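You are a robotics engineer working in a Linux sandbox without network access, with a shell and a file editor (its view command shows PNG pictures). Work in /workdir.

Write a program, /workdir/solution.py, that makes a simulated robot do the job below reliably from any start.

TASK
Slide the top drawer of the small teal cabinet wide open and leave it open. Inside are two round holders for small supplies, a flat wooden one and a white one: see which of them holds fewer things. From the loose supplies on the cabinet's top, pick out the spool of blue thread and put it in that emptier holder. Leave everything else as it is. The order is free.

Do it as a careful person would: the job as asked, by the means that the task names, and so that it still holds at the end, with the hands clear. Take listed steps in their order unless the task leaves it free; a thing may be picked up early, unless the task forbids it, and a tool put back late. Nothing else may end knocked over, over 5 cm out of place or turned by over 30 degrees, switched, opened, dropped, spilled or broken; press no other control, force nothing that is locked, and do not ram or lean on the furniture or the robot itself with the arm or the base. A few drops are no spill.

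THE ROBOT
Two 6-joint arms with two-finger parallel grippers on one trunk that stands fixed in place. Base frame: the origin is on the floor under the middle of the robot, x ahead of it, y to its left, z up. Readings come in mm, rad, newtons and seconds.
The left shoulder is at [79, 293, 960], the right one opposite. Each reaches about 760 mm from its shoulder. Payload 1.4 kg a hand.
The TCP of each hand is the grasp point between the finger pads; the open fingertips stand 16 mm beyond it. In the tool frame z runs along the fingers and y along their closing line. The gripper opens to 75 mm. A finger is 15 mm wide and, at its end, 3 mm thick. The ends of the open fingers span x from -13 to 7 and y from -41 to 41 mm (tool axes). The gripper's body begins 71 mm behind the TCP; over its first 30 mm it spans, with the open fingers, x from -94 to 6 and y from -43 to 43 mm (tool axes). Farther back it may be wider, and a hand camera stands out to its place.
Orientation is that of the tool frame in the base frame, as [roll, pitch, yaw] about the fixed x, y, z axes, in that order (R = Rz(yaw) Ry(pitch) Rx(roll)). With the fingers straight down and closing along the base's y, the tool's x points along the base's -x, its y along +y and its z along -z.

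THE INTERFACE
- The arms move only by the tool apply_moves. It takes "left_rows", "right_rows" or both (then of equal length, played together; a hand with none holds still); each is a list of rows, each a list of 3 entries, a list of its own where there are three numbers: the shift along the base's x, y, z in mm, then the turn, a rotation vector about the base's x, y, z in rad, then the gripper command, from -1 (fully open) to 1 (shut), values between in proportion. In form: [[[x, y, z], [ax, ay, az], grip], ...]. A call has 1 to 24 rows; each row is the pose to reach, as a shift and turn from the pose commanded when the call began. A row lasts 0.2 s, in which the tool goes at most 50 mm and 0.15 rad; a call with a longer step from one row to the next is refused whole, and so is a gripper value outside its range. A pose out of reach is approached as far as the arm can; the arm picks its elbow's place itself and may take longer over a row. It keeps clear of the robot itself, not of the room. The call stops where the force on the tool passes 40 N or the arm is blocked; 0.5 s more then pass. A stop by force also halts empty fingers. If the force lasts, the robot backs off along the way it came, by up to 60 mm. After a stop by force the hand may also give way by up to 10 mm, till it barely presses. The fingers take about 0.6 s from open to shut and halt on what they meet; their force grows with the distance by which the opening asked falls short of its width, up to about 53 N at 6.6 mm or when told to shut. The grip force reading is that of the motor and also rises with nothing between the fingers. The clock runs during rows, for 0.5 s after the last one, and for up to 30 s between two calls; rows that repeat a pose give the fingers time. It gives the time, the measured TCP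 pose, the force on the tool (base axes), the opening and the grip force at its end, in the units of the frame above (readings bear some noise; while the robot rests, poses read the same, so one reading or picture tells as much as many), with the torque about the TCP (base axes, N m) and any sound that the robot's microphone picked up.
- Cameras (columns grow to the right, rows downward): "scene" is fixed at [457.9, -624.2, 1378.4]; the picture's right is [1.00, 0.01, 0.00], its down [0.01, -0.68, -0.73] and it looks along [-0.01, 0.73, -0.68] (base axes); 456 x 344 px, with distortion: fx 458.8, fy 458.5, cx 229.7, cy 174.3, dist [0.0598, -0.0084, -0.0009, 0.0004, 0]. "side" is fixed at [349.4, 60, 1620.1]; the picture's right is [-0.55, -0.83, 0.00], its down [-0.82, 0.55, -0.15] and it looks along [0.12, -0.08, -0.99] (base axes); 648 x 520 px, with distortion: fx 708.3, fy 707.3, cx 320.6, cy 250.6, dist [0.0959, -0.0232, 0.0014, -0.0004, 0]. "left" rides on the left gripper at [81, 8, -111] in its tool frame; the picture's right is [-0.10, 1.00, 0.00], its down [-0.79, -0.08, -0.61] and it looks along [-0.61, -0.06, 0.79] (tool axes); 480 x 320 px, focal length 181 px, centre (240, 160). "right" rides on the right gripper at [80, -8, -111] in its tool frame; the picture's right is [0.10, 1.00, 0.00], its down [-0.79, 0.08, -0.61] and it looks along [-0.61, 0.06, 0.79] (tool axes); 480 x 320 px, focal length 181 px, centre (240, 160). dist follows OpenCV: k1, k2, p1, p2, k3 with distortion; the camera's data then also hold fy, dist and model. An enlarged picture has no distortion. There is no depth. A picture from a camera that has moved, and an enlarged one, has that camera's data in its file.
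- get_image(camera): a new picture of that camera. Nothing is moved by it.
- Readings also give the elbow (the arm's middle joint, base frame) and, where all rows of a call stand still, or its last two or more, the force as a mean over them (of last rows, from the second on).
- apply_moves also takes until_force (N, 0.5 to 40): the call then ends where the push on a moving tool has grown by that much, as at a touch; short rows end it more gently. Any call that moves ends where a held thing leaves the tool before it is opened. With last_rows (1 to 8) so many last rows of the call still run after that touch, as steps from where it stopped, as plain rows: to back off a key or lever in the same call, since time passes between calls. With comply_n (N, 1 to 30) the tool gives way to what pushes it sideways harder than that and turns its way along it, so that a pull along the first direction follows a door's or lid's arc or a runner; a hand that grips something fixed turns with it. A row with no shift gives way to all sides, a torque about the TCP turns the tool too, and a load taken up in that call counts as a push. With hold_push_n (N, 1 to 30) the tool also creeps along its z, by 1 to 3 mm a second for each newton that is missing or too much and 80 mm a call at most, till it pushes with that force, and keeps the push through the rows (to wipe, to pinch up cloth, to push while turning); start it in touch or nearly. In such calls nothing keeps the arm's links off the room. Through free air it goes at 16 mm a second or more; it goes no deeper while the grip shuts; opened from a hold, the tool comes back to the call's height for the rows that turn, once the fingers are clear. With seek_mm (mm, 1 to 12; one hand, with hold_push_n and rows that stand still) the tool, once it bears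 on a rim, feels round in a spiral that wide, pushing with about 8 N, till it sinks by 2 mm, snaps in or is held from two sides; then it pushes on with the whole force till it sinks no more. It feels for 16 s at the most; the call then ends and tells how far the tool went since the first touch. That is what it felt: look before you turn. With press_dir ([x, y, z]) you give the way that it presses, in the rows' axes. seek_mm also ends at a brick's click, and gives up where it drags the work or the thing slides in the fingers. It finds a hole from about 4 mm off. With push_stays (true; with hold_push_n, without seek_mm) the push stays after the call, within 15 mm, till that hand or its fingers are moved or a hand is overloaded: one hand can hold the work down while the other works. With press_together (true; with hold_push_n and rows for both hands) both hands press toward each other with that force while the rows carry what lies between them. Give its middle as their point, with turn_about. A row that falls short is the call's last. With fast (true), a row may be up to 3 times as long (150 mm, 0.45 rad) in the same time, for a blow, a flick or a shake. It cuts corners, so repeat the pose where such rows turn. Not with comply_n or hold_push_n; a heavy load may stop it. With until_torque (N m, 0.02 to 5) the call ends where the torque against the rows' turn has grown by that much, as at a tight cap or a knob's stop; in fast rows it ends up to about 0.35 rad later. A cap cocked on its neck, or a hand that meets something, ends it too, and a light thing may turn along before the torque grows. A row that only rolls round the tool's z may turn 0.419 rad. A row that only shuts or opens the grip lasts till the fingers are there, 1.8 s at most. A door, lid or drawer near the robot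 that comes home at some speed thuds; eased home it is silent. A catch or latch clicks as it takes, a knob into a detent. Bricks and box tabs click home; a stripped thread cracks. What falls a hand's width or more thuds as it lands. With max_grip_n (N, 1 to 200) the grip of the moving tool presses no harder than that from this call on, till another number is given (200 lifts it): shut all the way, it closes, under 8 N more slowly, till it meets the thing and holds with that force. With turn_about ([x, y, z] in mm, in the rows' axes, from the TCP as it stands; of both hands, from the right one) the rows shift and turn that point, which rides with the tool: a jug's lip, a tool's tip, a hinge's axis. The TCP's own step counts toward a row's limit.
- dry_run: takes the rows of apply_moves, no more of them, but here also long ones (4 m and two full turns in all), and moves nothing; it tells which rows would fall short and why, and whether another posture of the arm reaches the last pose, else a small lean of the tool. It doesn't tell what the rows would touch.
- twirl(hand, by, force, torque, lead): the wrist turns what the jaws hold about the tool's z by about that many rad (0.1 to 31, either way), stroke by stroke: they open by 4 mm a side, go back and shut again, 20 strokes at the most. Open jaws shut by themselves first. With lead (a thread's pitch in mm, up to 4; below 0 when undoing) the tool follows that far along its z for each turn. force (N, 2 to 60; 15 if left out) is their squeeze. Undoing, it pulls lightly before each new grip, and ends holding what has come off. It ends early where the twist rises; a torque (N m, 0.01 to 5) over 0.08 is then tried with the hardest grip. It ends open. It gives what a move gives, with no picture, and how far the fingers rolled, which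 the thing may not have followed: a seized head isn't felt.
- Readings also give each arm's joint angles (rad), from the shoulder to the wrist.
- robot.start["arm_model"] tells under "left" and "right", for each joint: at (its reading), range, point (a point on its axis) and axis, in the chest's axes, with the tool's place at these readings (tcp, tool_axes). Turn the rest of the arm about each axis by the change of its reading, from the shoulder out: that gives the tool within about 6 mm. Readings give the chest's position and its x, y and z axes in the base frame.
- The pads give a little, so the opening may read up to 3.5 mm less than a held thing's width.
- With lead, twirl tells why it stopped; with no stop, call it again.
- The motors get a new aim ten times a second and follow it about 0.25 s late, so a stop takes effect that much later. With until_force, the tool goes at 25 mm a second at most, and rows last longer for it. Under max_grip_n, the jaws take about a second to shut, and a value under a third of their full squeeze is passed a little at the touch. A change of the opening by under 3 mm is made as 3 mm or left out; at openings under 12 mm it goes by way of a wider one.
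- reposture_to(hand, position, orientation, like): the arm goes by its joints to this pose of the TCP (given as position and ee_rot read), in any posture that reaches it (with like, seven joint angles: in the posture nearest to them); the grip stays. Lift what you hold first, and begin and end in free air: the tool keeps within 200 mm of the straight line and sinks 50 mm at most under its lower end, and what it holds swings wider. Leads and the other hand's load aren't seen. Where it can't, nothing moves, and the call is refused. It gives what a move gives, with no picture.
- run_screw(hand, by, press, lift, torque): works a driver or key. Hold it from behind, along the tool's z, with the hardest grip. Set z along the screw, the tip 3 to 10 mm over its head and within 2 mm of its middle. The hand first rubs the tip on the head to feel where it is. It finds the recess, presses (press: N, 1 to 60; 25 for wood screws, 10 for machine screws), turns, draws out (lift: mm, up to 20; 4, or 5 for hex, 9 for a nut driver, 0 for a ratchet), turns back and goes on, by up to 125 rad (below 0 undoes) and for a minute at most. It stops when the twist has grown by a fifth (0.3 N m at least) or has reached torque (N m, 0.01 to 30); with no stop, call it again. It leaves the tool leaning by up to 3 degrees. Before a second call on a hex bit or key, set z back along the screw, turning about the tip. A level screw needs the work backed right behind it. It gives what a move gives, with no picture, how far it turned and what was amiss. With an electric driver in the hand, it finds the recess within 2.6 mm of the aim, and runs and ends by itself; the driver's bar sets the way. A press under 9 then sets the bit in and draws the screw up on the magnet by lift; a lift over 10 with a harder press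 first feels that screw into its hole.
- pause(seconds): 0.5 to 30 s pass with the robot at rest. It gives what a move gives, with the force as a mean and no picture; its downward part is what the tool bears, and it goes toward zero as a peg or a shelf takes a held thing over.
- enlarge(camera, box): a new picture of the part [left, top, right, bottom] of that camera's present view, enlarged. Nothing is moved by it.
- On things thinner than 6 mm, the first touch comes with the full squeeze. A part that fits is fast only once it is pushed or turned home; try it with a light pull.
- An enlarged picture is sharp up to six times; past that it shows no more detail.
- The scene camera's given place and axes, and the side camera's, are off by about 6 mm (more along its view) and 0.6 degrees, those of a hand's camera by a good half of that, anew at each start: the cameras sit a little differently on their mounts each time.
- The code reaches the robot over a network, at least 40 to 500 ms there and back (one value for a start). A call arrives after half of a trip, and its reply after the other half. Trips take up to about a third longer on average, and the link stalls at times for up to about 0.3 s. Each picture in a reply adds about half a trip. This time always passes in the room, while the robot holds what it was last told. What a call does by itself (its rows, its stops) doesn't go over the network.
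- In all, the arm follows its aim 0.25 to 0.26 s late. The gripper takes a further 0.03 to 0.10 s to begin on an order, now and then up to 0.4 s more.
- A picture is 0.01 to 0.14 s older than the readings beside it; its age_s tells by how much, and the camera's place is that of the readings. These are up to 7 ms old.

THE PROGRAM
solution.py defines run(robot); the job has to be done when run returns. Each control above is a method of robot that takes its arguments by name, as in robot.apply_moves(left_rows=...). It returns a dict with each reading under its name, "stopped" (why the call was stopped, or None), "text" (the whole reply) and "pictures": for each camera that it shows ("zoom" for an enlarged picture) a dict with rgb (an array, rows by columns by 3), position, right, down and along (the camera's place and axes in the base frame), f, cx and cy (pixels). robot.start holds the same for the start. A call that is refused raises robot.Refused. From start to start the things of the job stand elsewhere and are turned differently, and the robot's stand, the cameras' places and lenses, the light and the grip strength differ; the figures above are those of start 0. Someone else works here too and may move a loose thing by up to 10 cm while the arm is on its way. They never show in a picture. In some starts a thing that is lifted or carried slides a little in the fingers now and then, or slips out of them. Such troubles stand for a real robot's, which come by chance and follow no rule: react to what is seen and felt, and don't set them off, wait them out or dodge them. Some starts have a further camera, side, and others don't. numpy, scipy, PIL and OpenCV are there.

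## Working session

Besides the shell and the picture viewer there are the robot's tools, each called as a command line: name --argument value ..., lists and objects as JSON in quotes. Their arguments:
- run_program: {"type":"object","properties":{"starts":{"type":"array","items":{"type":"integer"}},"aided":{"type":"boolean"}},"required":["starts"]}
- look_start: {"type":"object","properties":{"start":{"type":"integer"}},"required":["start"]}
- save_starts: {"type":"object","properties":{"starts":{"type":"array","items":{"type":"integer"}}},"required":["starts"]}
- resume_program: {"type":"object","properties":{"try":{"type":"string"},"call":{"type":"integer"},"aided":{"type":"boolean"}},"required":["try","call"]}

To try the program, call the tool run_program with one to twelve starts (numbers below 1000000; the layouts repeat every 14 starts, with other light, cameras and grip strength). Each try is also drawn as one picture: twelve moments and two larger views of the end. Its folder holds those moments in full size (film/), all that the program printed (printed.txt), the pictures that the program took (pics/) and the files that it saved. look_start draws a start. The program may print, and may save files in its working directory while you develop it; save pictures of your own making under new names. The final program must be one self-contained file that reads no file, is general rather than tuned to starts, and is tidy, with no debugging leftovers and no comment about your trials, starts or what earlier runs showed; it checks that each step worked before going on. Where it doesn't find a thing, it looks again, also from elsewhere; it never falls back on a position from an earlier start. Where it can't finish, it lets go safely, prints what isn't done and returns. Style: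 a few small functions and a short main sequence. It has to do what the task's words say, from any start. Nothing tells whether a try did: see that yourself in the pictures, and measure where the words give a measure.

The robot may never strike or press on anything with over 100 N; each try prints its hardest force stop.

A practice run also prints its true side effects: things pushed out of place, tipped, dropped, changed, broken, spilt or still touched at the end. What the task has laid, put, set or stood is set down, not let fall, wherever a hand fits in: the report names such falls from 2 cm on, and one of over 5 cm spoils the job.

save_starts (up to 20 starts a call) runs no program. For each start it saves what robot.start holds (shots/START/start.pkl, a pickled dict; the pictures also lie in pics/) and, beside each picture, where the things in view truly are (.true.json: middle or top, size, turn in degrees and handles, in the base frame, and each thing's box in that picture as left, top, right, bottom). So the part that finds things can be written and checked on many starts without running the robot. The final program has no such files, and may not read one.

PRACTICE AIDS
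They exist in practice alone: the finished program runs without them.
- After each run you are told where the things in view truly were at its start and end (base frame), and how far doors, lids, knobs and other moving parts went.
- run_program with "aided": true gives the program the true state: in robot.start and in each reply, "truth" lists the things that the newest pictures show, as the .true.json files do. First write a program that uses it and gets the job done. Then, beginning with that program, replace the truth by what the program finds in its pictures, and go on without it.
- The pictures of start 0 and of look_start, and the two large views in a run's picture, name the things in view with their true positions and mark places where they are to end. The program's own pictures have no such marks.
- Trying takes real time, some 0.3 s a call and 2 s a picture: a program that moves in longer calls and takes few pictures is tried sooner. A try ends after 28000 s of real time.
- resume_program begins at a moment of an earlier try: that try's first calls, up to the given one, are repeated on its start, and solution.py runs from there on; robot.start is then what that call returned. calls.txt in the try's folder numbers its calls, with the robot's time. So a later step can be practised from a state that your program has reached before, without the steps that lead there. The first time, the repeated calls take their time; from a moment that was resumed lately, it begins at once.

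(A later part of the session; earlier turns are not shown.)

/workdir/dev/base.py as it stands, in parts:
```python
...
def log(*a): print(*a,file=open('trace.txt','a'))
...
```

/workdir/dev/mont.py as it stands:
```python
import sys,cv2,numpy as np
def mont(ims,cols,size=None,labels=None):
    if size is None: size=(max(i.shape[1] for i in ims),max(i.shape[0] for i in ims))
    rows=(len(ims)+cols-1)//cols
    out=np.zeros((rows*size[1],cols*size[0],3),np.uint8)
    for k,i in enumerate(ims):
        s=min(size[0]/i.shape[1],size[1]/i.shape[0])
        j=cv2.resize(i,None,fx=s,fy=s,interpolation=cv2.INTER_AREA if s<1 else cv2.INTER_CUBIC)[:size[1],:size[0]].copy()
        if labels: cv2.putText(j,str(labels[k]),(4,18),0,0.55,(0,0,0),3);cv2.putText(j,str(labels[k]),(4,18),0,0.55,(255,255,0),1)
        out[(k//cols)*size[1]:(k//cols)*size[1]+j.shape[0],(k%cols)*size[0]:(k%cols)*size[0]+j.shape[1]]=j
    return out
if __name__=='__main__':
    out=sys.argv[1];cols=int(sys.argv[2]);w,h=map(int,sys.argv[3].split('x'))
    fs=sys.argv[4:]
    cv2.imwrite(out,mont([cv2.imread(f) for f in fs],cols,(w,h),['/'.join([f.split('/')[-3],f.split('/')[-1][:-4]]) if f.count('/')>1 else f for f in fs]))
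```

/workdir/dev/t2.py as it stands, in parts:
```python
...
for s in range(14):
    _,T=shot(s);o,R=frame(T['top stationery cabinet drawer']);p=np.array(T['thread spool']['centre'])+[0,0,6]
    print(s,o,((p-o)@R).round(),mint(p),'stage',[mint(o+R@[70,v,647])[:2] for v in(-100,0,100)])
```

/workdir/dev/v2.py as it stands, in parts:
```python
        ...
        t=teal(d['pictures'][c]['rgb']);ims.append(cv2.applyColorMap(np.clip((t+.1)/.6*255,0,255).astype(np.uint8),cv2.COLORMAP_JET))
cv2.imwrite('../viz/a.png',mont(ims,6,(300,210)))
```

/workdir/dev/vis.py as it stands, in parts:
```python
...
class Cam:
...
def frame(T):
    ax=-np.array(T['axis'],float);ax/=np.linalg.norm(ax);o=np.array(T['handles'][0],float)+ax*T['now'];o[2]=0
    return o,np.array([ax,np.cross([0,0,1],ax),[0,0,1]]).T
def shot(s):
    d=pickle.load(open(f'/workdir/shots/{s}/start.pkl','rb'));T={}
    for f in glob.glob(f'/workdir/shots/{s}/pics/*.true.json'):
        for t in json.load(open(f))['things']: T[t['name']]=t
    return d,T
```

View /workdir/viz/a.png

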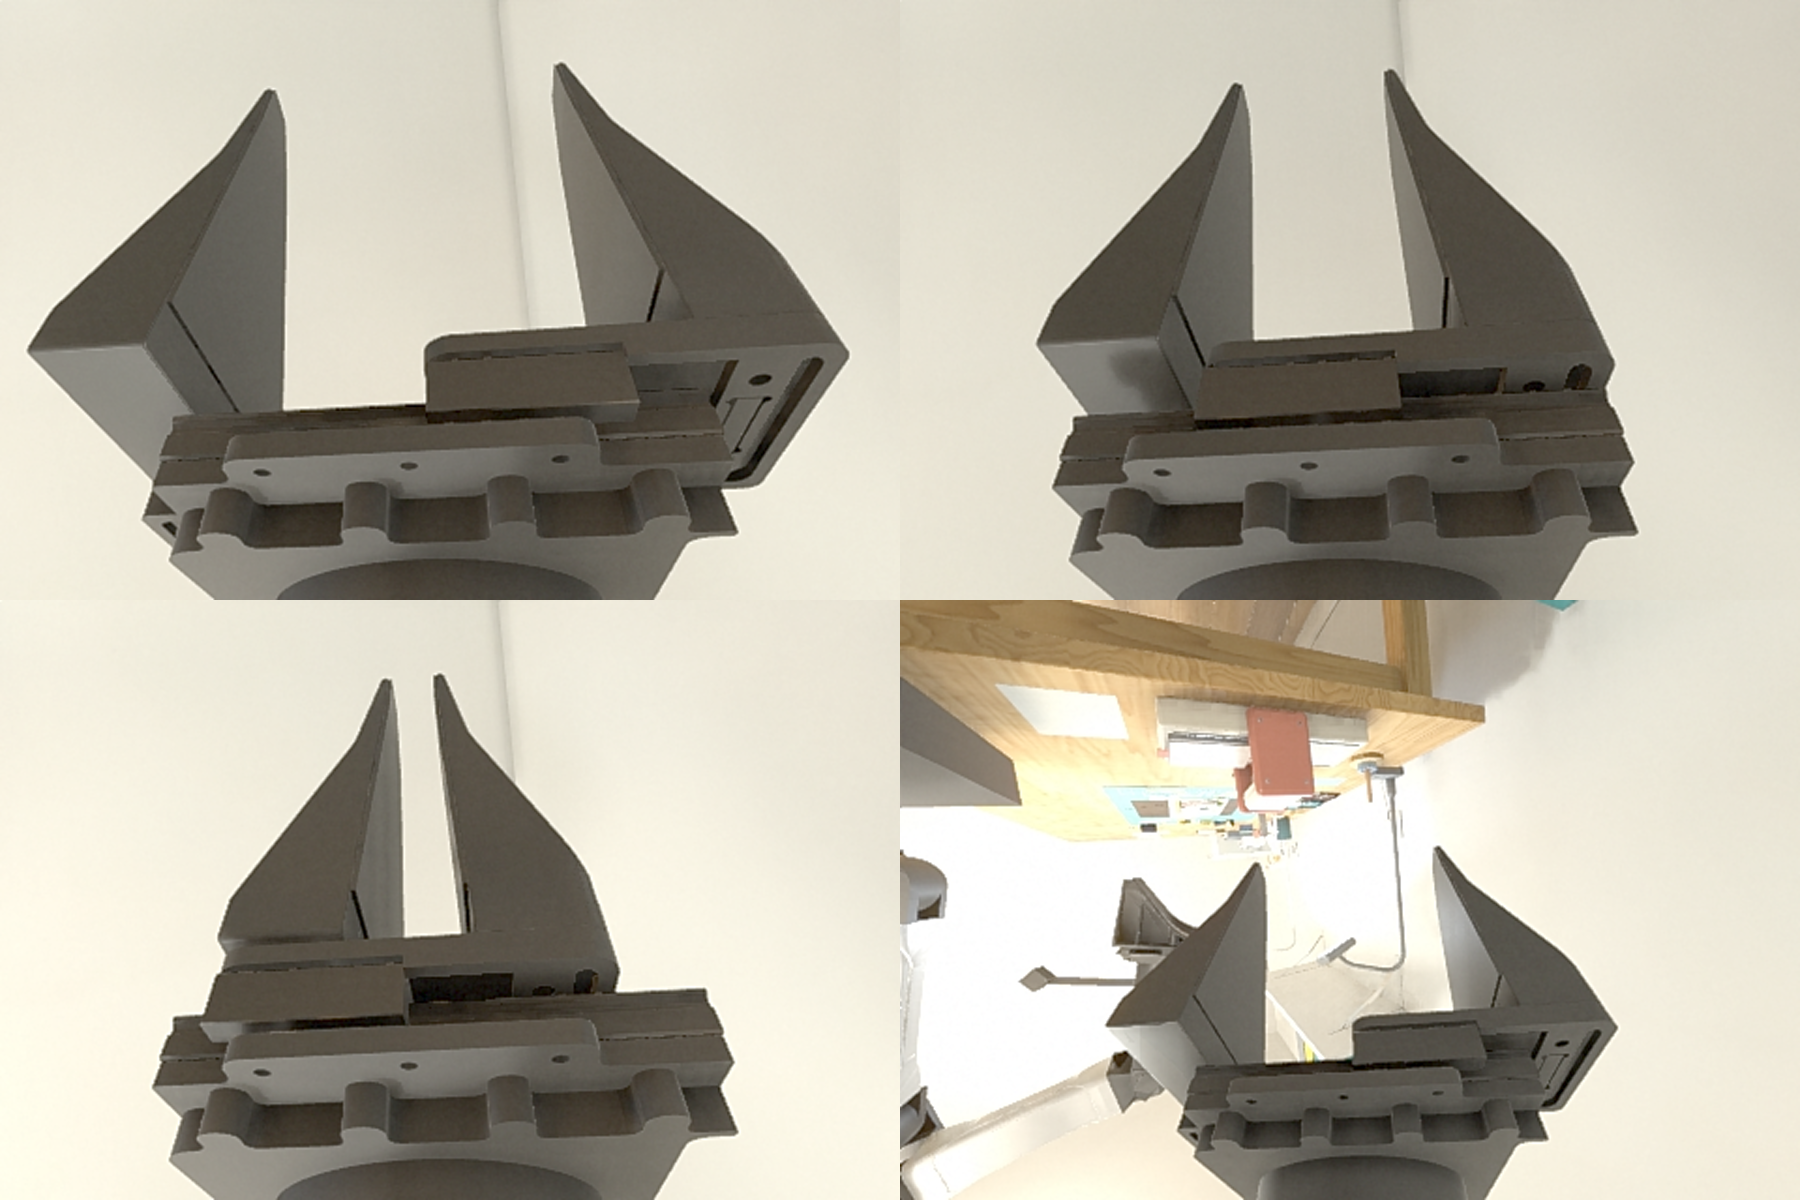

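```bash
cd /workdir/dev; cat > v3.py <<'E'
from vis import *
L=pickle.load(open('../runs/010_start10/log.pkl','rb'))
ops=[];last=None
for t,r in L:
    if 'left_opening' in r: last=r
    if 'zoom' in r.get('pictures',{}): ops.append(last['left_opening'])
    if 'left' in r.get('pictures',{}) and len(ops)==0: pic=r['pictures']['left'];ref=last
c=Cam(pic);Rt=Rot.from_euler('xyz',ref['left_ee_rot']).as_matrix();p=(c.p-ref['left_position'])@Rt;R=Rt.T@c.R
print(ops,p,R.T.round(4))
def ray(uv): return R@np.append((np.array(uv)/3+[100,110]-[240,160])/c.f,1)
pts={'tip':(1,[(560,65),(489,71),(438,76)]),'kink':(1,[(612,120),(527,126),(468,132)]),'knee':(1,[(775,250),(657,252),(580,262)]),'base':(1,[(848,352),(713,362),(618,372)]),
'ltip':(-1,[(270,91),(337,85),(387,81)]),'lkink':(-1,[(220,152),(300,145),(360,137)]),'lknee':(-1,[(55,305),(157,303),(232,300)]),'lbase':(-1,[(28,348),(138,345),(220,340)]),
'inner1':(1,[(554,95),(485,98),(434,100)]),'linner1':(-1,[(285,125),(350,118),(397,112)])}
for k,(sg,uv) in pts.items():
    A=[];b=[]
    for o,u in zip(ops,uv):
        r=ray(u);r/=np.linalg.norm(r);M=np.eye(3)-np.outer(r,r);A.append(M);b.append(M@(p-[0,sg*o/2,0]))
    x,res,_,_=np.linalg.lstsq(np.vstack(A),np.hstack(b),rcond=None);print(k,x,res)
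for y,uv in [(37.5,(554,95)),(37.5,(566,200)),(37.5,(583,322)),(-37.5,(285,125)),(-37.5,(286,250)),(-37.5,(282,408))]:
    r=ray(uv);print(p+r*(y-p[1])/r[1])
acc={'left':[],'right':[]}
for s in os.listdir('../shots'):
    d,_=shot(s)
    for h in acc:
        c=Cam(d['pictures'][h]);Rt=Rot.from_euler('xyz',d[h+'_ee_rot']).as_matrix();acc[h].append(np.r_[(c.p-d[h+'_position'])@Rt,(Rt.T@c.R)[:,2]])
for h in acc: print(h,np.mean(acc[h],0),np.std(acc[h],0))
E
python3 v3.py
```

```text
[75.0, 38.0, 11.0] [  79.48    7.57 -110.77] [[-0.1   1.   -0.  ]
 [-0.79 -0.08 -0.61]
 [-0.61 -0.06  0.79]]
tip [ 6.82 -0.24 14.95] [0.01]
kink [  7.06   5.76 -11.45] [0.08]
knee [  5.96  21.85 -49.55] [0.71]
base [  4.53  23.12 -68.35] [0.52]
ltip [ 6.33 -2.98 15.41] [0.01]
lkink [  9.27  -7.16 -14.18] [0.41]
lknee [  5.84 -26.58 -52.5 ] [0.61]
lbase [  6.73 -25.86 -61.19] [0.19]
inner1 [-0.06 -1.81 12.8 ] [0.94]
linner1 [-4.24 -1.44 14.98] [0.55]
[-6.07 37.5  20.75]
[-26.16  37.5   -1.4 ]
[-44.6   37.5  -27.55]
[ -2.   -37.5   10.76]
[-23.42 -37.5  -15.29]
[-43.95 -37.5  -46.48]
left [  80.44    7.94 -111.73   -0.61   -0.06    0.79] [0.66 0.38 0.53 0.   0.   0.  ]
right [  80.34   -7.8  -110.7    -0.61    0.06    0.79] [0.39 0.43 0.17 0.   0.   0.  ]
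```

```bash
cd /workdir/dev; cat > see.py <<'E'
import itertools
import cv2
import numpy as np
from scipy.ndimage import map_coordinates
from scipy.optimize import least_squares
from scipy.spatial.transform import Rotation

BODY = np.array([[40., -140, 0], [440, 140, 620]])
PANEL = np.array([[40., -116, 495], [56, 116, 588]])
FINGER = np.array([[7, 0, 16], [7, 3, 16], [-8, 0, 16], [-8, 3, 16], [7, 24, -51], [7, 24, -72],
                   [7, 0, -72], [-62, 0, -72], [-62, 24, -72]], float)
PALM = np.array([[-94., -46, -200], [8, 46, -68]])

def turn(vector):
    return Rotation.from_rotvec(vector).as_matrix()

def unit(v):
    return v / np.linalg.norm(v, axis=-1, keepdims=True)

def pose(position, rotation):
    T = np.eye(4)
    T[:3, :3], T[:3, 3] = rotation, position
    return T

def apply(T, points):
    return np.asarray(points, float) @ T[:3, :3].T + T[:3, 3]

inv = np.linalg.inv

def upright(x, y, yaw):
    return pose([x, y, 0], turn([0, 0, yaw]))

class View:
    def __init__(self, picture):
        self.rgb, self.f = np.ascontiguousarray(picture['rgb']), picture['f']
        self.centre = np.array([picture['cx'], picture['cy']]) - 0.5
        axes = np.array([picture['right'], picture['down'], picture['along']]).T
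        self.T = pose(picture['position'], Rotation.from_matrix(axes).as_matrix())
        if 'dist' in picture:
            K = np.array([[self.f, 0, self.centre[0]], [0, self.f, self.centre[1]], [0, 0, 1]])
            lens = K.copy(); lens[1, 1] = picture['fy']
            self.rgb = cv2.undistort(self.rgb, lens, np.array(picture['dist'], float), None, K)
        self.colours = np.moveaxis(cv2.GaussianBlur(self.rgb.astype(np.float32), (0, 0), 0.7), -1, 0)
        self.hidden = np.zeros(self.rgb.shape[:2], bool)

    def rays(self, pixels):
        flat = (np.asarray(pixels, float) - self.centre) / self.f
        return unit(np.concatenate([flat, np.ones_like(flat[..., :1])], -1))

    def pixels(self, points, T=None):
        seen = apply(inv(self.T if T is None else T), points)
        return self.centre + self.f * seen[..., :2] / np.maximum(seen[..., 2:], 5)

    def cover(self, points):
        mask = np.zeros(self.rgb.shape[:2], np.uint8)
        hull = cv2.convexHull(np.round(self.pixels(points) * 16).astype(np.int32))
        return cv2.fillConvexPoly(mask, hull, 1, shift=4) > 0

def corners(box):
    return np.array(list(itertools.product(*box.T)))

def hand_parts(opening):
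    finger = FINGER + [0, opening / 2, 0]
    return [finger, finger * [1, -1, 1], corners(PALM)]

def grown(mask, pixels):
    return cv2.dilate(mask.astype(np.uint8), cv2.getStructuringElement(cv2.MORPH_ELLIPSE, (2 * pixels + 1,) * 2)) > 0

def teal(view):
    r, g, b = view.colours
    return (np.minimum(g, b) - r - np.maximum(0, abs(g - b) - 0.15 * g)) / (np.maximum(g, b) + 15) > 0.13

def sharpen(score, pixels, normals, reach):
    steps = np.arange(-reach - 1, reach + 1.01, 0.25)
    line = pixels[:, None] + steps[:, None] * normals[:, None]
    profile = map_coordinates(score, [line[..., 1], line[..., 0]], order=1, mode='nearest')
    fall = profile[:, :-8] - profile[:, 8:]
    best = fall.max(1, keepdims=True)
    near = abs(steps[4:-4] - steps[4:-4][fall.argmax(1), None]) < 1.6
    weight = np.maximum(fall - 0.6 * best, 0) * near + 1e-9
    return pixels + normals * (weight @ steps[4:-4] / weight.sum(1))[:, None], best[:, 0]

def outline(view, mask, score, least=40, count=220):
    contours, _ = cv2.findContours(mask.astype(np.uint8), cv2.RETR_EXTERNAL, cv2.CHAIN_APPROX_NONE)
    loops = [c[:, 0].astype(float) for c in contours if cv2.contourArea(c) > least]
    if not loops:
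        return np.zeros((0, 2))
    pixels = np.vstack(loops)
    along = np.vstack([np.roll(c, -3, 0) - np.roll(c, 3, 0) for c in loops]) + 1e-6
    blind = view.hidden.copy()
    blind[:4], blind[-4:], blind[:, :4], blind[:, -4:] = (True,) * 4
    keep = np.flatnonzero(~blind[pixels[:, 1].astype(int), pixels[:, 0].astype(int)])
    keep = keep[::max(2, len(keep) // count)]
    if not len(keep):
        return np.zeros((0, 2))
    return sharpen(score, pixels[keep], unit(along[keep] @ [[0, 1], [-1, 0]]), 2)[0]

def teal_outline(view):
    r, g, b = view.colours
    mask = cv2.morphologyEx(teal(view).astype(np.uint8), cv2.MORPH_OPEN, np.ones((3, 3)))
    return outline(view, mask, (g + b) / 2 - r, least=150)

EDGES = np.array([(k, (k + 1) % 3, (k + 2) % 3, a, b) for k in range(3) for a in (0, 1) for b in (0, 1)])

def miss(eye, rays, box):
    k, i, j, a, b = EDGES.T
    facing = np.array([eye < box[0], eye > box[1]])
    rim = facing[a, i] != facing[b, j]
    point = np.zeros((12, 3))
    point[range(12), i], point[range(12), j] = box[a, i], box[b, j]
    normals = unit(np.cross(np.eye(3)[k], point - eye)[rim])
    normals *= -np.sign(normals @ (box.mean(0) - eye))[:, None]
    return (rays @ normals.T).max(1) if rim.any() else np.ones(len(rays))

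def outline_gaps(view, T, rays, slide=None):
    eye, rays = T[:3, 3], rays @ T[:3, :3].T
    gap = miss(eye, rays, BODY)
    if slide is not None:
        other = miss(eye, rays, PANEL - [slide, 0, 0])
        gap = np.where((abs(other) < abs(gap)) | ((gap > 0) & (other < 0)), other, gap)
    return gap * view.f

def soften(gap, scale):
    x = gap / scale
    return np.where(x < 0, x / np.sqrt(1 + x * x), np.sign(x) * np.sqrt(np.log1p(x * x)))

def nudged(T, delta):
    return pose(T[:3, 3] + delta[:3], turn(delta[3:]) @ T[:3, :3])

def fit_cabinet(views, doubts, guess, scales=(30, 10, 4, 2, 1)):
    rays = [v.rays(teal_outline(v)) for v in views]
    def gaps(x):
        to_cabinet = inv(upright(*(guess + x[:3] * [10, 10, 0.03])))
        return np.concatenate([outline_gaps(v, to_cabinet @ nudged(v.T, d * np.repeat(s, 3)), r)
                               for v, r, d, s in zip(views, rays, x[3:].reshape(-1, 6), doubts)])
    x = np.zeros(3 + 6 * len(views))
    for scale in scales:
        fit = least_squares(lambda x: np.r_[soften(gaps(x), scale), x[3:]], x, max_nfev=15, diff_step=None)
        x = fit.x
    return guess + x[:3] * [10, 10, 0.03], x[3:].reshape(-1, 6), np.mean(abs(gaps(x)) < 1.5), fit.cost
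E
cat > v4.py <<'E'
import time,sys,os,pickle
from see import *
from vis import shot,frame
np.set_printoptions(precision=2, suppress=True, linewidth=200)
def tcp(r,h): return pose(r[h+'_position'],Rotation.from_euler('xyz',r[h+'_ee_rot']).as_matrix())
def hview(pic,r,h):
    v=View(pic)
    for part in hand_parts(r[h+'_opening']): v.hidden|=v.cover(apply(tcp(r,h),part))
    v.hidden=grown(v.hidden,int(v.f/22));return v
def rough(views):
    A,b=np.diag([0,0,1.]),np.array([0,0,550.])
    for v in views:
        y,x=np.nonzero(teal(v))
        if len(x)>300:
            ray=v.T[:3,:3]@v.rays([np.median(x),np.median(y)]);M=np.eye(3)-np.outer(ray,ray);A=A+M;b=b+M@v.T[:3,3]
    return np.linalg.solve(A,b)
if __name__=='__main__':
  for s in sorted(map(int,os.listdir('../shots'))):
    d,T=shot(s);o,R=frame(T['top stationery cabinet drawer']);tr=np.array([o[0],o[1],np.arctan2(R[1,0],R[0,0])])
    P=d['pictures'];views=[View(P['scene']),hview(P['left'],d,'left'),hview(P['right'],d,'right')];doubts=[(7,.011),(7,.05),(7,.05)]
    t=time.time();m=rough(views);be=np.arctan2(m[1],m[0]);out=[]
    for yaw in be+np.array([0,-.5,.5]):
        g=np.array([m[0]-120*np.cos(yaw),m[1]-120*np.sin(yaw),yaw]);out.append(fit_cabinet(views,doubts,g))
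    c,dl,ok,cost=min(out,key=lambda x:x[3])
    print(s,(c-tr)*[1,1,57.3],round(ok,2),np.array([o[3] for o in out]).round(),'L',dl[1]*np.repeat([7,2.9],3),round(time.time()-t,1))
E
python3 v4.py
```

```text
0 [23.3  12.21 -0.76] 0.3 [254. 254. 254.] L [-6.72  0.79  3.43  0.12  1.09  3.8 ] 2.0
1 [ 8.15 -8.59 -0.68] 0.39 [245. 245. 245.] L [-7.75 -1.54  6.32 -0.46  2.58  0.83] 1.7
2 [7.14 2.87 0.17] 0.49 [532. 771. 532.] L [ 0.84  0.56  1.87 -1.45 -0.3   0.13] 2.0
3 [-3.1  -9.76  0.1 ] 0.57 [148. 148. 148.] L [-2.74 -4.18 10.84  0.15 -0.83  1.47] 2.1
4 [8.64 7.91 0.6 ] 0.51 [140. 140. 140.] L [-3.87 -0.48  3.64  0.35  0.9  -2.36] 2.3
5 [ 2.93  0.78 -0.24] 0.53 [140. 140. 140.] L [-0.33 -1.77  4.09 -2.29  0.2   2.96] 2.4
6 [10.14 -8.2  -0.15] 0.26 [274. 274. 314.] L [ 1.33 -0.71 -0.01  0.53  2.57  2.36] 2.2
7 [-2.5  -4.89  0.35] 0.63 [129. 120. 129.] L [2.99 3.42 6.41 2.75 2.01 2.16] 2.3
8 [  8.03 -43.51   0.48] 0.4 [211. 211. 211.] L [-4.01  4.85  1.07 -1.62 -1.86 -4.07] 2.6
9 [ 1.3  -1.62  0.03] 0.65 [105. 105. 105.] L [-0.93 -0.16  2.03 -1.48  0.54  1.89] 2.1
10 [ 2.67 -0.32  0.85] 0.31 [218. 218. 218.] L [-0.94 -0.78  0.02  3.03  2.3   0.46] 2.6
11 [ 3.1  -7.02 -0.17] 0.41 [162. 162. 162.] L [ 0.82  2.97  0.   -1.25 -0.41  2.98] 2.5
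12 [  2.82 -13.75   0.03] 0.4 [269. 269. 269.] L [ 0.23  9.4   1.48 -2.15 -1.08 -1.28] 2.5
13 [ 7.31 -6.4  -0.26] 0.45 [177. 177. 177.] L [-1.94  0.55  8.54 -2.38 -1.22  0.67] 2.6
14 [2.9  1.81 0.28] 0.33 [238. 238. 238.] L [-0.76  1.88  0.49  1.57  4.26  3.79] 2.2
15 [-7.79 -5.11  0.06] 0.46 [204. 204. 204.] L [ 2.08 -1.17 -2.13  1.78  6.09 -0.03] 1.9
16 [ 26.43 -36.07  23.59] 0.26 [655. 680. 655.] L [-0.36  4.7   1.54 -5.09  2.72  7.33] 3.2
17 [-4.37 -2.49 -1.07] 0.51 [199. 199. 199.] L [ 1.32 -7.75  9.42  1.68  0.32  1.19] 2.6
18 [4.19 0.81 0.4 ] 0.57 [123. 123. 123.] L [-0.88 -2.8   0.61  0.52  1.34 -3.34] 2.8
19 [-4.48  5.98  0.66] 0.36 [250. 250. 250.] L [ 4.76 -2.96 -2.4  -0.94  3.32  4.47] 2.8
20 [-0.03 13.51 -0.49] 0.44 [190. 190. 190.] L [ 0.97 -2.74  6.07  0.18  2.19  2.98] 2.2
21 [ 2.73 -6.52  0.09] 0.49 [160. 160. 160.] L [3.38 4.59 7.27 2.91 2.14 2.27] 2.7
22 [6.43 8.69 0.02] 0.43 [200. 200. 200.] L [-6.68  2.07  4.65  0.47 -1.18 -0.07] 3.2
23 [ 0.46 -4.45  0.36] 0.35 [202. 202. 202.] L [0.34 0.43 0.09 0.82 3.11 1.89] 3.0
24 [ 5.2   6.29 -0.08] 0.54 [136. 136. 136.] L [ 1.47 -2.12  2.21  2.84  0.62  0.31] 2.8
25 [12.04 -2.81  0.04] 0.34 [365. 365. 365.] L [-5.11  1.94  4.88 -0.62 -0.92  4.4 ] 2.3
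26 [  0.97 -23.76  -0.01] 0.33 [266. 266. 347.] L [-5.55  4.48  2.84 -2.42 -0.52 -1.58] 2.3
27 [ 7.01  2.16 -0.5 ] 0.46 [205. 205. 205.] L [-2.05 -5.56  6.43 -1.76 -1.02  1.74] 2.0
1000 [  4.77 -18.48  -0.76] 0.38 [252. 252. 252.] L [-6.9  -0.82  5.33 -1.12  2.11  1.5 ] 2.6
1001 [-12.52 -14.24   0.2 ] 0.61 [146. 146. 146.] L [-2.95  0.41  0.87  2.46  1.91  1.75] 2.1
1002 [ 6.44 -3.75  0.08] 0.42 [328. 328. 328.] L [-6.11 -0.67  5.77  0.34 -0.9  -2.01] 2.6
1003 [ 0.06 15.07 -0.48] 0.41 [304. 304. 304.] L [ 6.1  -2.77  0.37  0.19  2.79  3.04] 3.3
1004 [ 2.96 10.79  0.08] 0.43 [171. 171. 177.] L [-3.52  0.48  5.2   3.46 -0.34 -0.21] 3.5
1005 [ 22.83 -13.62  -0.03] 0.39 [198. 198. 198.] L [-4.42  1.03  8.12 -1.59 -1.49  4.31] 3.4
```

```bash
cd /workdir/dev; cat > draw.py <<'E'
import cv2,numpy as np
def box(im,v,T,B,col,s):
    for k in range(3):
        i,j=(k+1)%3,(k+2)%3
        for a in (0,1):
            for b in (0,1):
                P=np.zeros((30,3));P[:,k]=np.linspace(B[0,k],B[1,k],30);P[:,i]=B[a,i];P[:,j]=B[b,j]
                q=(P-T[:3,3])@T[:3,:3];q=q[q[:,2]>10]
                if len(q)>1: cv2.polylines(im,[np.round(((v.centre+v.f*q[:,:2]/q[:,2:]+.5)*s-.5)*16).astype(np.int32)],False,col,1,cv2.LINE_AA,4)
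def base(v,s=2):
    im=v.rgb[...,::-1].copy();im[v.hidden]=im[v.hidden]*.7+[0,0,60]
    return cv2.resize(im,None,fx=s,fy=s,interpolation=cv2.INTER_CUBIC)
def dots(im,px,col,s=2):
    for p in px: cv2.circle(im,tuple(np.round((p+.5)*s-.5).astype(int)),2,col,-1)
E
cat > v5.py <<'E'
from v4 import *
import draw
from mont import mont
ims=[]
for s in (16,8,0):
    d,T=shot(s);o,R=frame(T['top stationery cabinet drawer']);tr=np.array([o[0],o[1],np.arctan2(R[1,0],R[0,0])])
    P=d['pictures'];views=[View(P['scene']),hview(P['left'],d,'left'),hview(P['right'],d,'right')];doubts=[(7,.011),(7,.05),(7,.05)]
    c,dl,ok,cost=fit_cabinet(views,doubts,tr)
    for v,x,sg in zip(views,dl,doubts):
        im=draw.base(v);draw.box(im,v,inv(upright(*c))@nudged(v.T,x*np.repeat(sg,3)),BODY,(0,255,255),2);draw.dots(im,teal_outline(v),(255,0,255));ims.append(im)
cv2.imwrite('../viz/a.png',mont(ims,3,(640,440)))
E
python3 v5.py
```

```text
(no output)
```

View /workdir/viz/a.png

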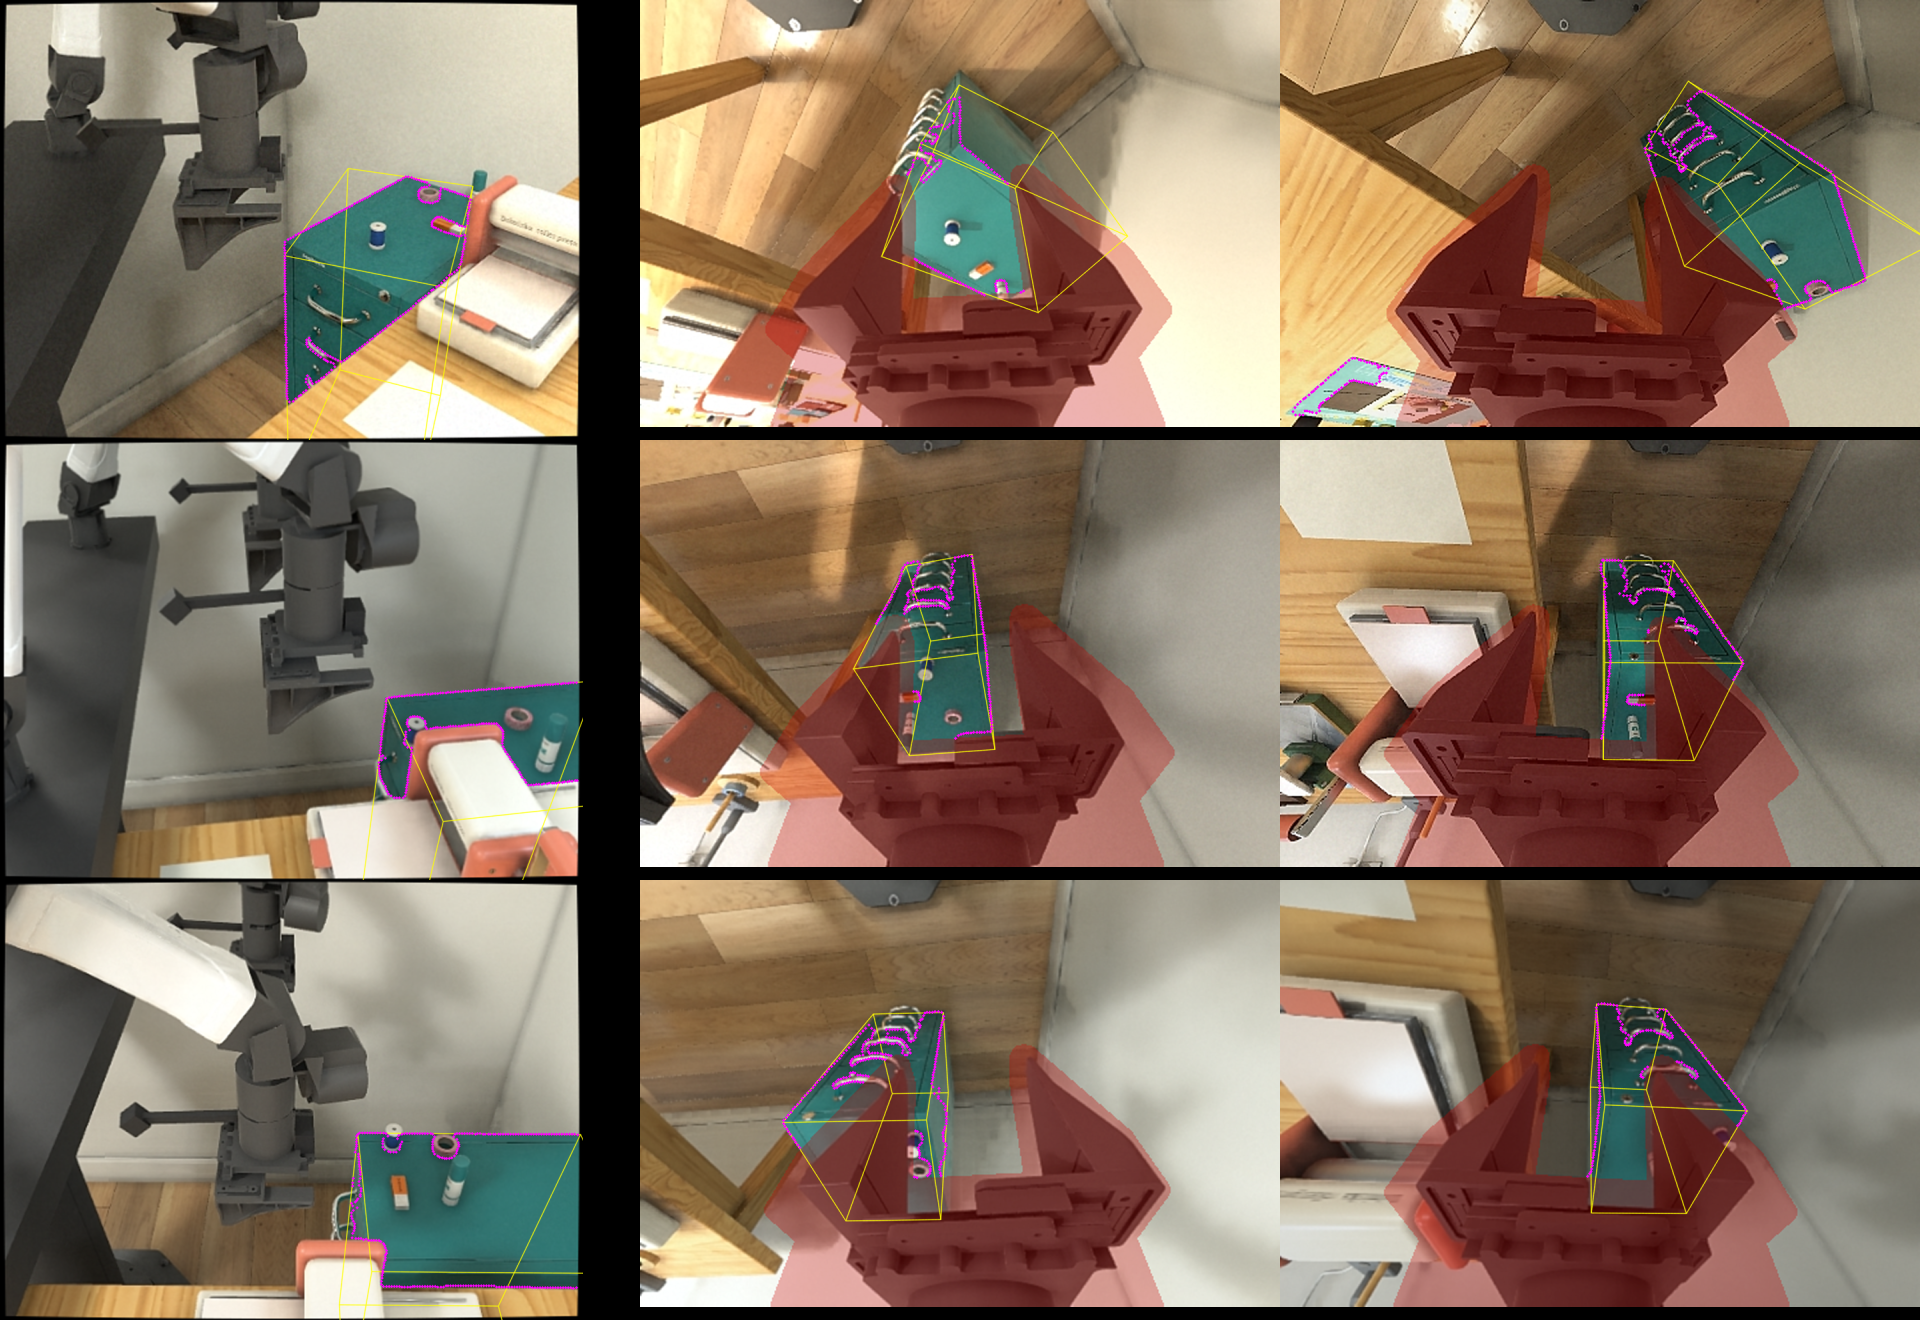

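```bash
cd /workdir && ls && ls dev runs && cat dev/see.py && cat dev/base.py
```

```text
dev
pics
runs
shots
solution.py
start0
viz
dev:
base.py
draw.py
e1.py
e2.py
e3.py
e4.py
e5.py
e6.py
kin.py
mont.py
see.py
t1.py
t2.py
tr.py
v1.py
v2.py
v3.py
v4.py
v5.py
vis.py

runs:
003_start1
004_start1
005_start0
005_start3
006_start10
006_start11
006_start12
006_start13
006_start2
006_start4
006_start5
006_start6
006_start7
006_start8
006_start9
007_start12
007_start26
008_start12
009_start12
010_start10
import itertools
import cv2
import numpy as np
from scipy.ndimage import map_coordinates
from scipy.optimize import least_squares
from scipy.spatial.transform import Rotation

BODY = np.array([[40., -140, 0], [440, 140, 620]])
PANEL = np.array([[40., -116, 495], [56, 116, 588]])
FINGER = np.array([[7, 0, 16], [7, 3, 16], [-8, 0, 16], [-8, 3, 16], [7, 24, -51], [7, 24, -72],
                   [7, 0, -72], [-62, 0, -72], [-62, 24, -72]], float)
PALM = np.array([[-94., -46, -200], [8, 46, -68]])

def turn(vector):
    return Rotation.from_rotvec(vector).as_matrix()

def unit(v):
    return v / np.linalg.norm(v, axis=-1, keepdims=True)

def pose(position, rotation):
    T = np.eye(4)
    T[:3, :3], T[:3, 3] = rotation, position
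    return T

def apply(T, points):
    return np.asarray(points, float) @ T[:3, :3].T + T[:3, 3]

inv = np.linalg.inv

def upright(x, y, yaw):
    return pose([x, y, 0], turn([0, 0, yaw]))

class View:
    def __init__(self, picture):
        self.rgb, self.f = np.ascontiguousarray(picture['rgb']), picture['f']
        self.centre = np.array([picture['cx'], picture['cy']]) - 0.5
        axes = np.array([picture['right'], picture['down'], picture['along']]).T
        self.T = pose(picture['position'], Rotation.from_matrix(axes).as_matrix())
        if 'dist' in picture:
            K = np.array([[self.f, 0, self.centre[0]], [0, self.f, self.centre[1]], [0, 0, 1]])
            lens = K.copy(); lens[1, 1] = picture['fy']
            self.rgb = cv2.undistort(self.rgb, lens, np.array(picture['dist'], float), None, K)
        self.colours = np.moveaxis(cv2.GaussianBlur(self.rgb.astype(np.float32), (0, 0), 0.7), -1, 0)
        self.hidden = np.zeros(self.rgb.shape[:2], bool)

    def rays(self, pixels):
        flat = (np.asarray(pixels, float) - self.centre) / self.f
        return unit(np.concatenate([flat, np.ones_like(flat[..., :1])], -1))

    def pixels(self, points, T=None):
        seen = apply(inv(self.T if T is None else T), points)
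        return self.centre + self.f * seen[..., :2] / np.maximum(seen[..., 2:], 5)

    def cover(self, points):
        mask = np.zeros(self.rgb.shape[:2], np.uint8)
        hull = cv2.convexHull(np.round(self.pixels(points) * 16).astype(np.int32))
        return cv2.fillConvexPoly(mask, hull, 1, shift=4) > 0

def corners(box):
    return np.array(list(itertools.product(*box.T)))

def hand_parts(opening):
    finger = FINGER + [0, opening / 2, 0]
    return [finger, finger * [1, -1, 1], corners(PALM)]

def grown(mask, pixels):
    return cv2.dilate(mask.astype(np.uint8), cv2.getStructuringElement(cv2.MORPH_ELLIPSE, (2 * pixels + 1,) * 2)) > 0

def teal(view):
    r, g, b = view.colours
    return (np.minimum(g, b) - r - np.maximum(0, abs(g - b) - 0.15 * g)) / (np.maximum(g, b) + 15) > 0.13

def sharpen(score, pixels, normals, reach):
    steps = np.arange(-reach - 1, reach + 1.01, 0.25)
    line = pixels[:, None] + steps[:, None] * normals[:, None]
    profile = map_coordinates(score, [line[..., 1], line[..., 0]], order=1, mode='nearest')
    fall = profile[:, :-8] - profile[:, 8:]
    best = fall.max(1, keepdims=True)
    near = abs(steps[4:-4] - steps[4:-4][fall.argmax(1), None]) < 1.6
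    weight = np.maximum(fall - 0.6 * best, 0) * near + 1e-9
    return pixels + normals * (weight @ steps[4:-4] / weight.sum(1))[:, None], best[:, 0]

def outline(view, mask, score, least=40, count=220):
    contours, _ = cv2.findContours(mask.astype(np.uint8), cv2.RETR_EXTERNAL, cv2.CHAIN_APPROX_NONE)
    loops = [c[:, 0].astype(float) for c in contours if cv2.contourArea(c) > least]
    if not loops:
        return np.zeros((0, 2))
    pixels = np.vstack(loops)
    along = np.vstack([np.roll(c, -3, 0) - np.roll(c, 3, 0) for c in loops]) + 1e-6
    blind = view.hidden.copy()
    blind[:4], blind[-4:], blind[:, :4], blind[:, -4:] = (True,) * 4
    keep = np.flatnonzero(~blind[pixels[:, 1].astype(int), pixels[:, 0].astype(int)])
    keep = keep[::max(2, len(keep) // count)]
    if not len(keep):
        return np.zeros((0, 2))
    return sharpen(score, pixels[keep], unit(along[keep] @ [[0, 1], [-1, 0]]), 2)[0]

def teal_outline(view):
    r, g, b = view.colours
    mask = cv2.morphologyEx(teal(view).astype(np.uint8), cv2.MORPH_OPEN, np.ones((3, 3)))
    return outline(view, mask, (g + b) / 2 - r, least=150)

EDGES = np.array([(k, (k + 1) % 3, (k + 2) % 3, a, b) for k in range(3) for a in (0, 1) for b in (0, 1)])

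def miss(eye, rays, box):
    k, i, j, a, b = EDGES.T
    facing = np.array([eye < box[0], eye > box[1]])
    rim = facing[a, i] != facing[b, j]
    point = np.zeros((12, 3))
    point[range(12), i], point[range(12), j] = box[a, i], box[b, j]
    normals = unit(np.cross(np.eye(3)[k], point - eye)[rim])
    normals *= -np.sign(normals @ (box.mean(0) - eye))[:, None]
    return (rays @ normals.T).max(1) if rim.any() else np.ones(len(rays))

def outline_gaps(view, T, rays, slide=None):
    eye, rays = T[:3, 3], rays @ T[:3, :3].T
    gap = miss(eye, rays, BODY)
    if slide is not None:
        other = miss(eye, rays, PANEL - [slide, 0, 0])
        gap = np.where((abs(other) < abs(gap)) | ((gap > 0) & (other < 0)), other, gap)
    return gap * view.f

def soften(gap, scale):
    x = gap / scale
    return np.where(x < 0, x / np.sqrt(1 + x * x), np.sign(x) * np.sqrt(np.log1p(x * x)))

def nudged(T, delta):
    return pose(T[:3, 3] + delta[:3], turn(delta[3:]) @ T[:3, :3])

def fit_cabinet(views, doubts, guess, scales=(30, 10, 4, 2, 1)):
    rays = [v.rays(teal_outline(v)) for v in views]
    def gaps(x):
        to_cabinet = inv(upright(*(guess + x[:3] * [10, 10, 0.03])))
        return np.concatenate([outline_gaps(v, to_cabinet @ nudged(v.T, d * np.repeat(s, 3)), r)
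                               for v, r, d, s in zip(views, rays, x[3:].reshape(-1, 6), doubts)])
    x = np.zeros(3 + 6 * len(views))
    for scale in scales:
        fit = least_squares(lambda x: np.r_[soften(gaps(x), scale), x[3:]], x, max_nfev=15, diff_step=None)
        x = fit.x
    return guess + x[:3] * [10, 10, 0.03], x[3:].reshape(-1, 6), np.mean(abs(gaps(x)) < 1.5), fit.cost
import pickle, numpy as np
from scipy.spatial.transform import Rotation as Rot
np.set_printoptions(precision=2, suppress=True, linewidth=200)
def log(*a): print(*a,file=open('trace.txt','a'))
def rv(v): return Rot.from_rotvec(v).as_matrix()
def tool(az,tilt,roll=0):
    az,tilt,roll=np.radians([az,tilt,roll])
    return rv([0,0,az])@rv([0,-tilt,0])@np.diag([-1.,1,-1])@rv([0,0,roll])
class Bot:
    def __init__(s,robot):
        s.r=robot;s.last=robot.start;s.log=[('start',robot.start)];s.grip={'left':-1,'right':-1}
    def call(s,name,tag='',**k):
        r=getattr(s.r,name)(**k);s.log.append((tag or name,r))
        if 'left_position' in r: s.last=r
        return r
    def pose(s,h):
        return np.array(s.last[h+'_position']),Rot.from_euler('xyz',s.last[h+'_ee_rot']).as_matrix()
    def move(s,h,p=None,R=None,grip=None,step=30,hold=1,tag='',**k):
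        p0,R0=s.pose(h)
        if grip is not None: s.grip[h]=grip
        d=np.zeros(3) if p is None else np.array(p,float)-p0
        w=np.zeros(3) if R is None else Rot.from_matrix(R@R0.T).as_rotvec()
        n=int(min(24-hold,max(1,np.ceil(np.linalg.norm(d)/step),np.ceil(np.linalg.norm(w)/0.12))))
        rows=[[list(d*t),list(w*t),s.grip[h]] for t in list(np.arange(1,n+1)/n)+[1]*hold]
        r=s.call('apply_moves',tag,**{h+'_rows':rows},**k)
        p1,R1=s.pose(h)
        log(tag,'t',r['time'],h,'at',p1,'err',p1-(p0+d),np.degrees(Rot.from_matrix(R1@(rv(w)@R0).T).as_rotvec()),'F',r[h+'_ft_force'],'open',r[h+'_opening'],r[h+'_gripper_force'],r['stopped'],list(r.get('pictures',{})))
        return r
    def truth(s,name):
        for tag,r in s.log[::-1]:
            t=r.get('truth')
            if t:
                for x in (t['things'] if isinstance(t,dict) else t):
                    if name in x['name']: return x
    def save(s): pickle.dump(s.log,open('log.pkl','wb'))
```

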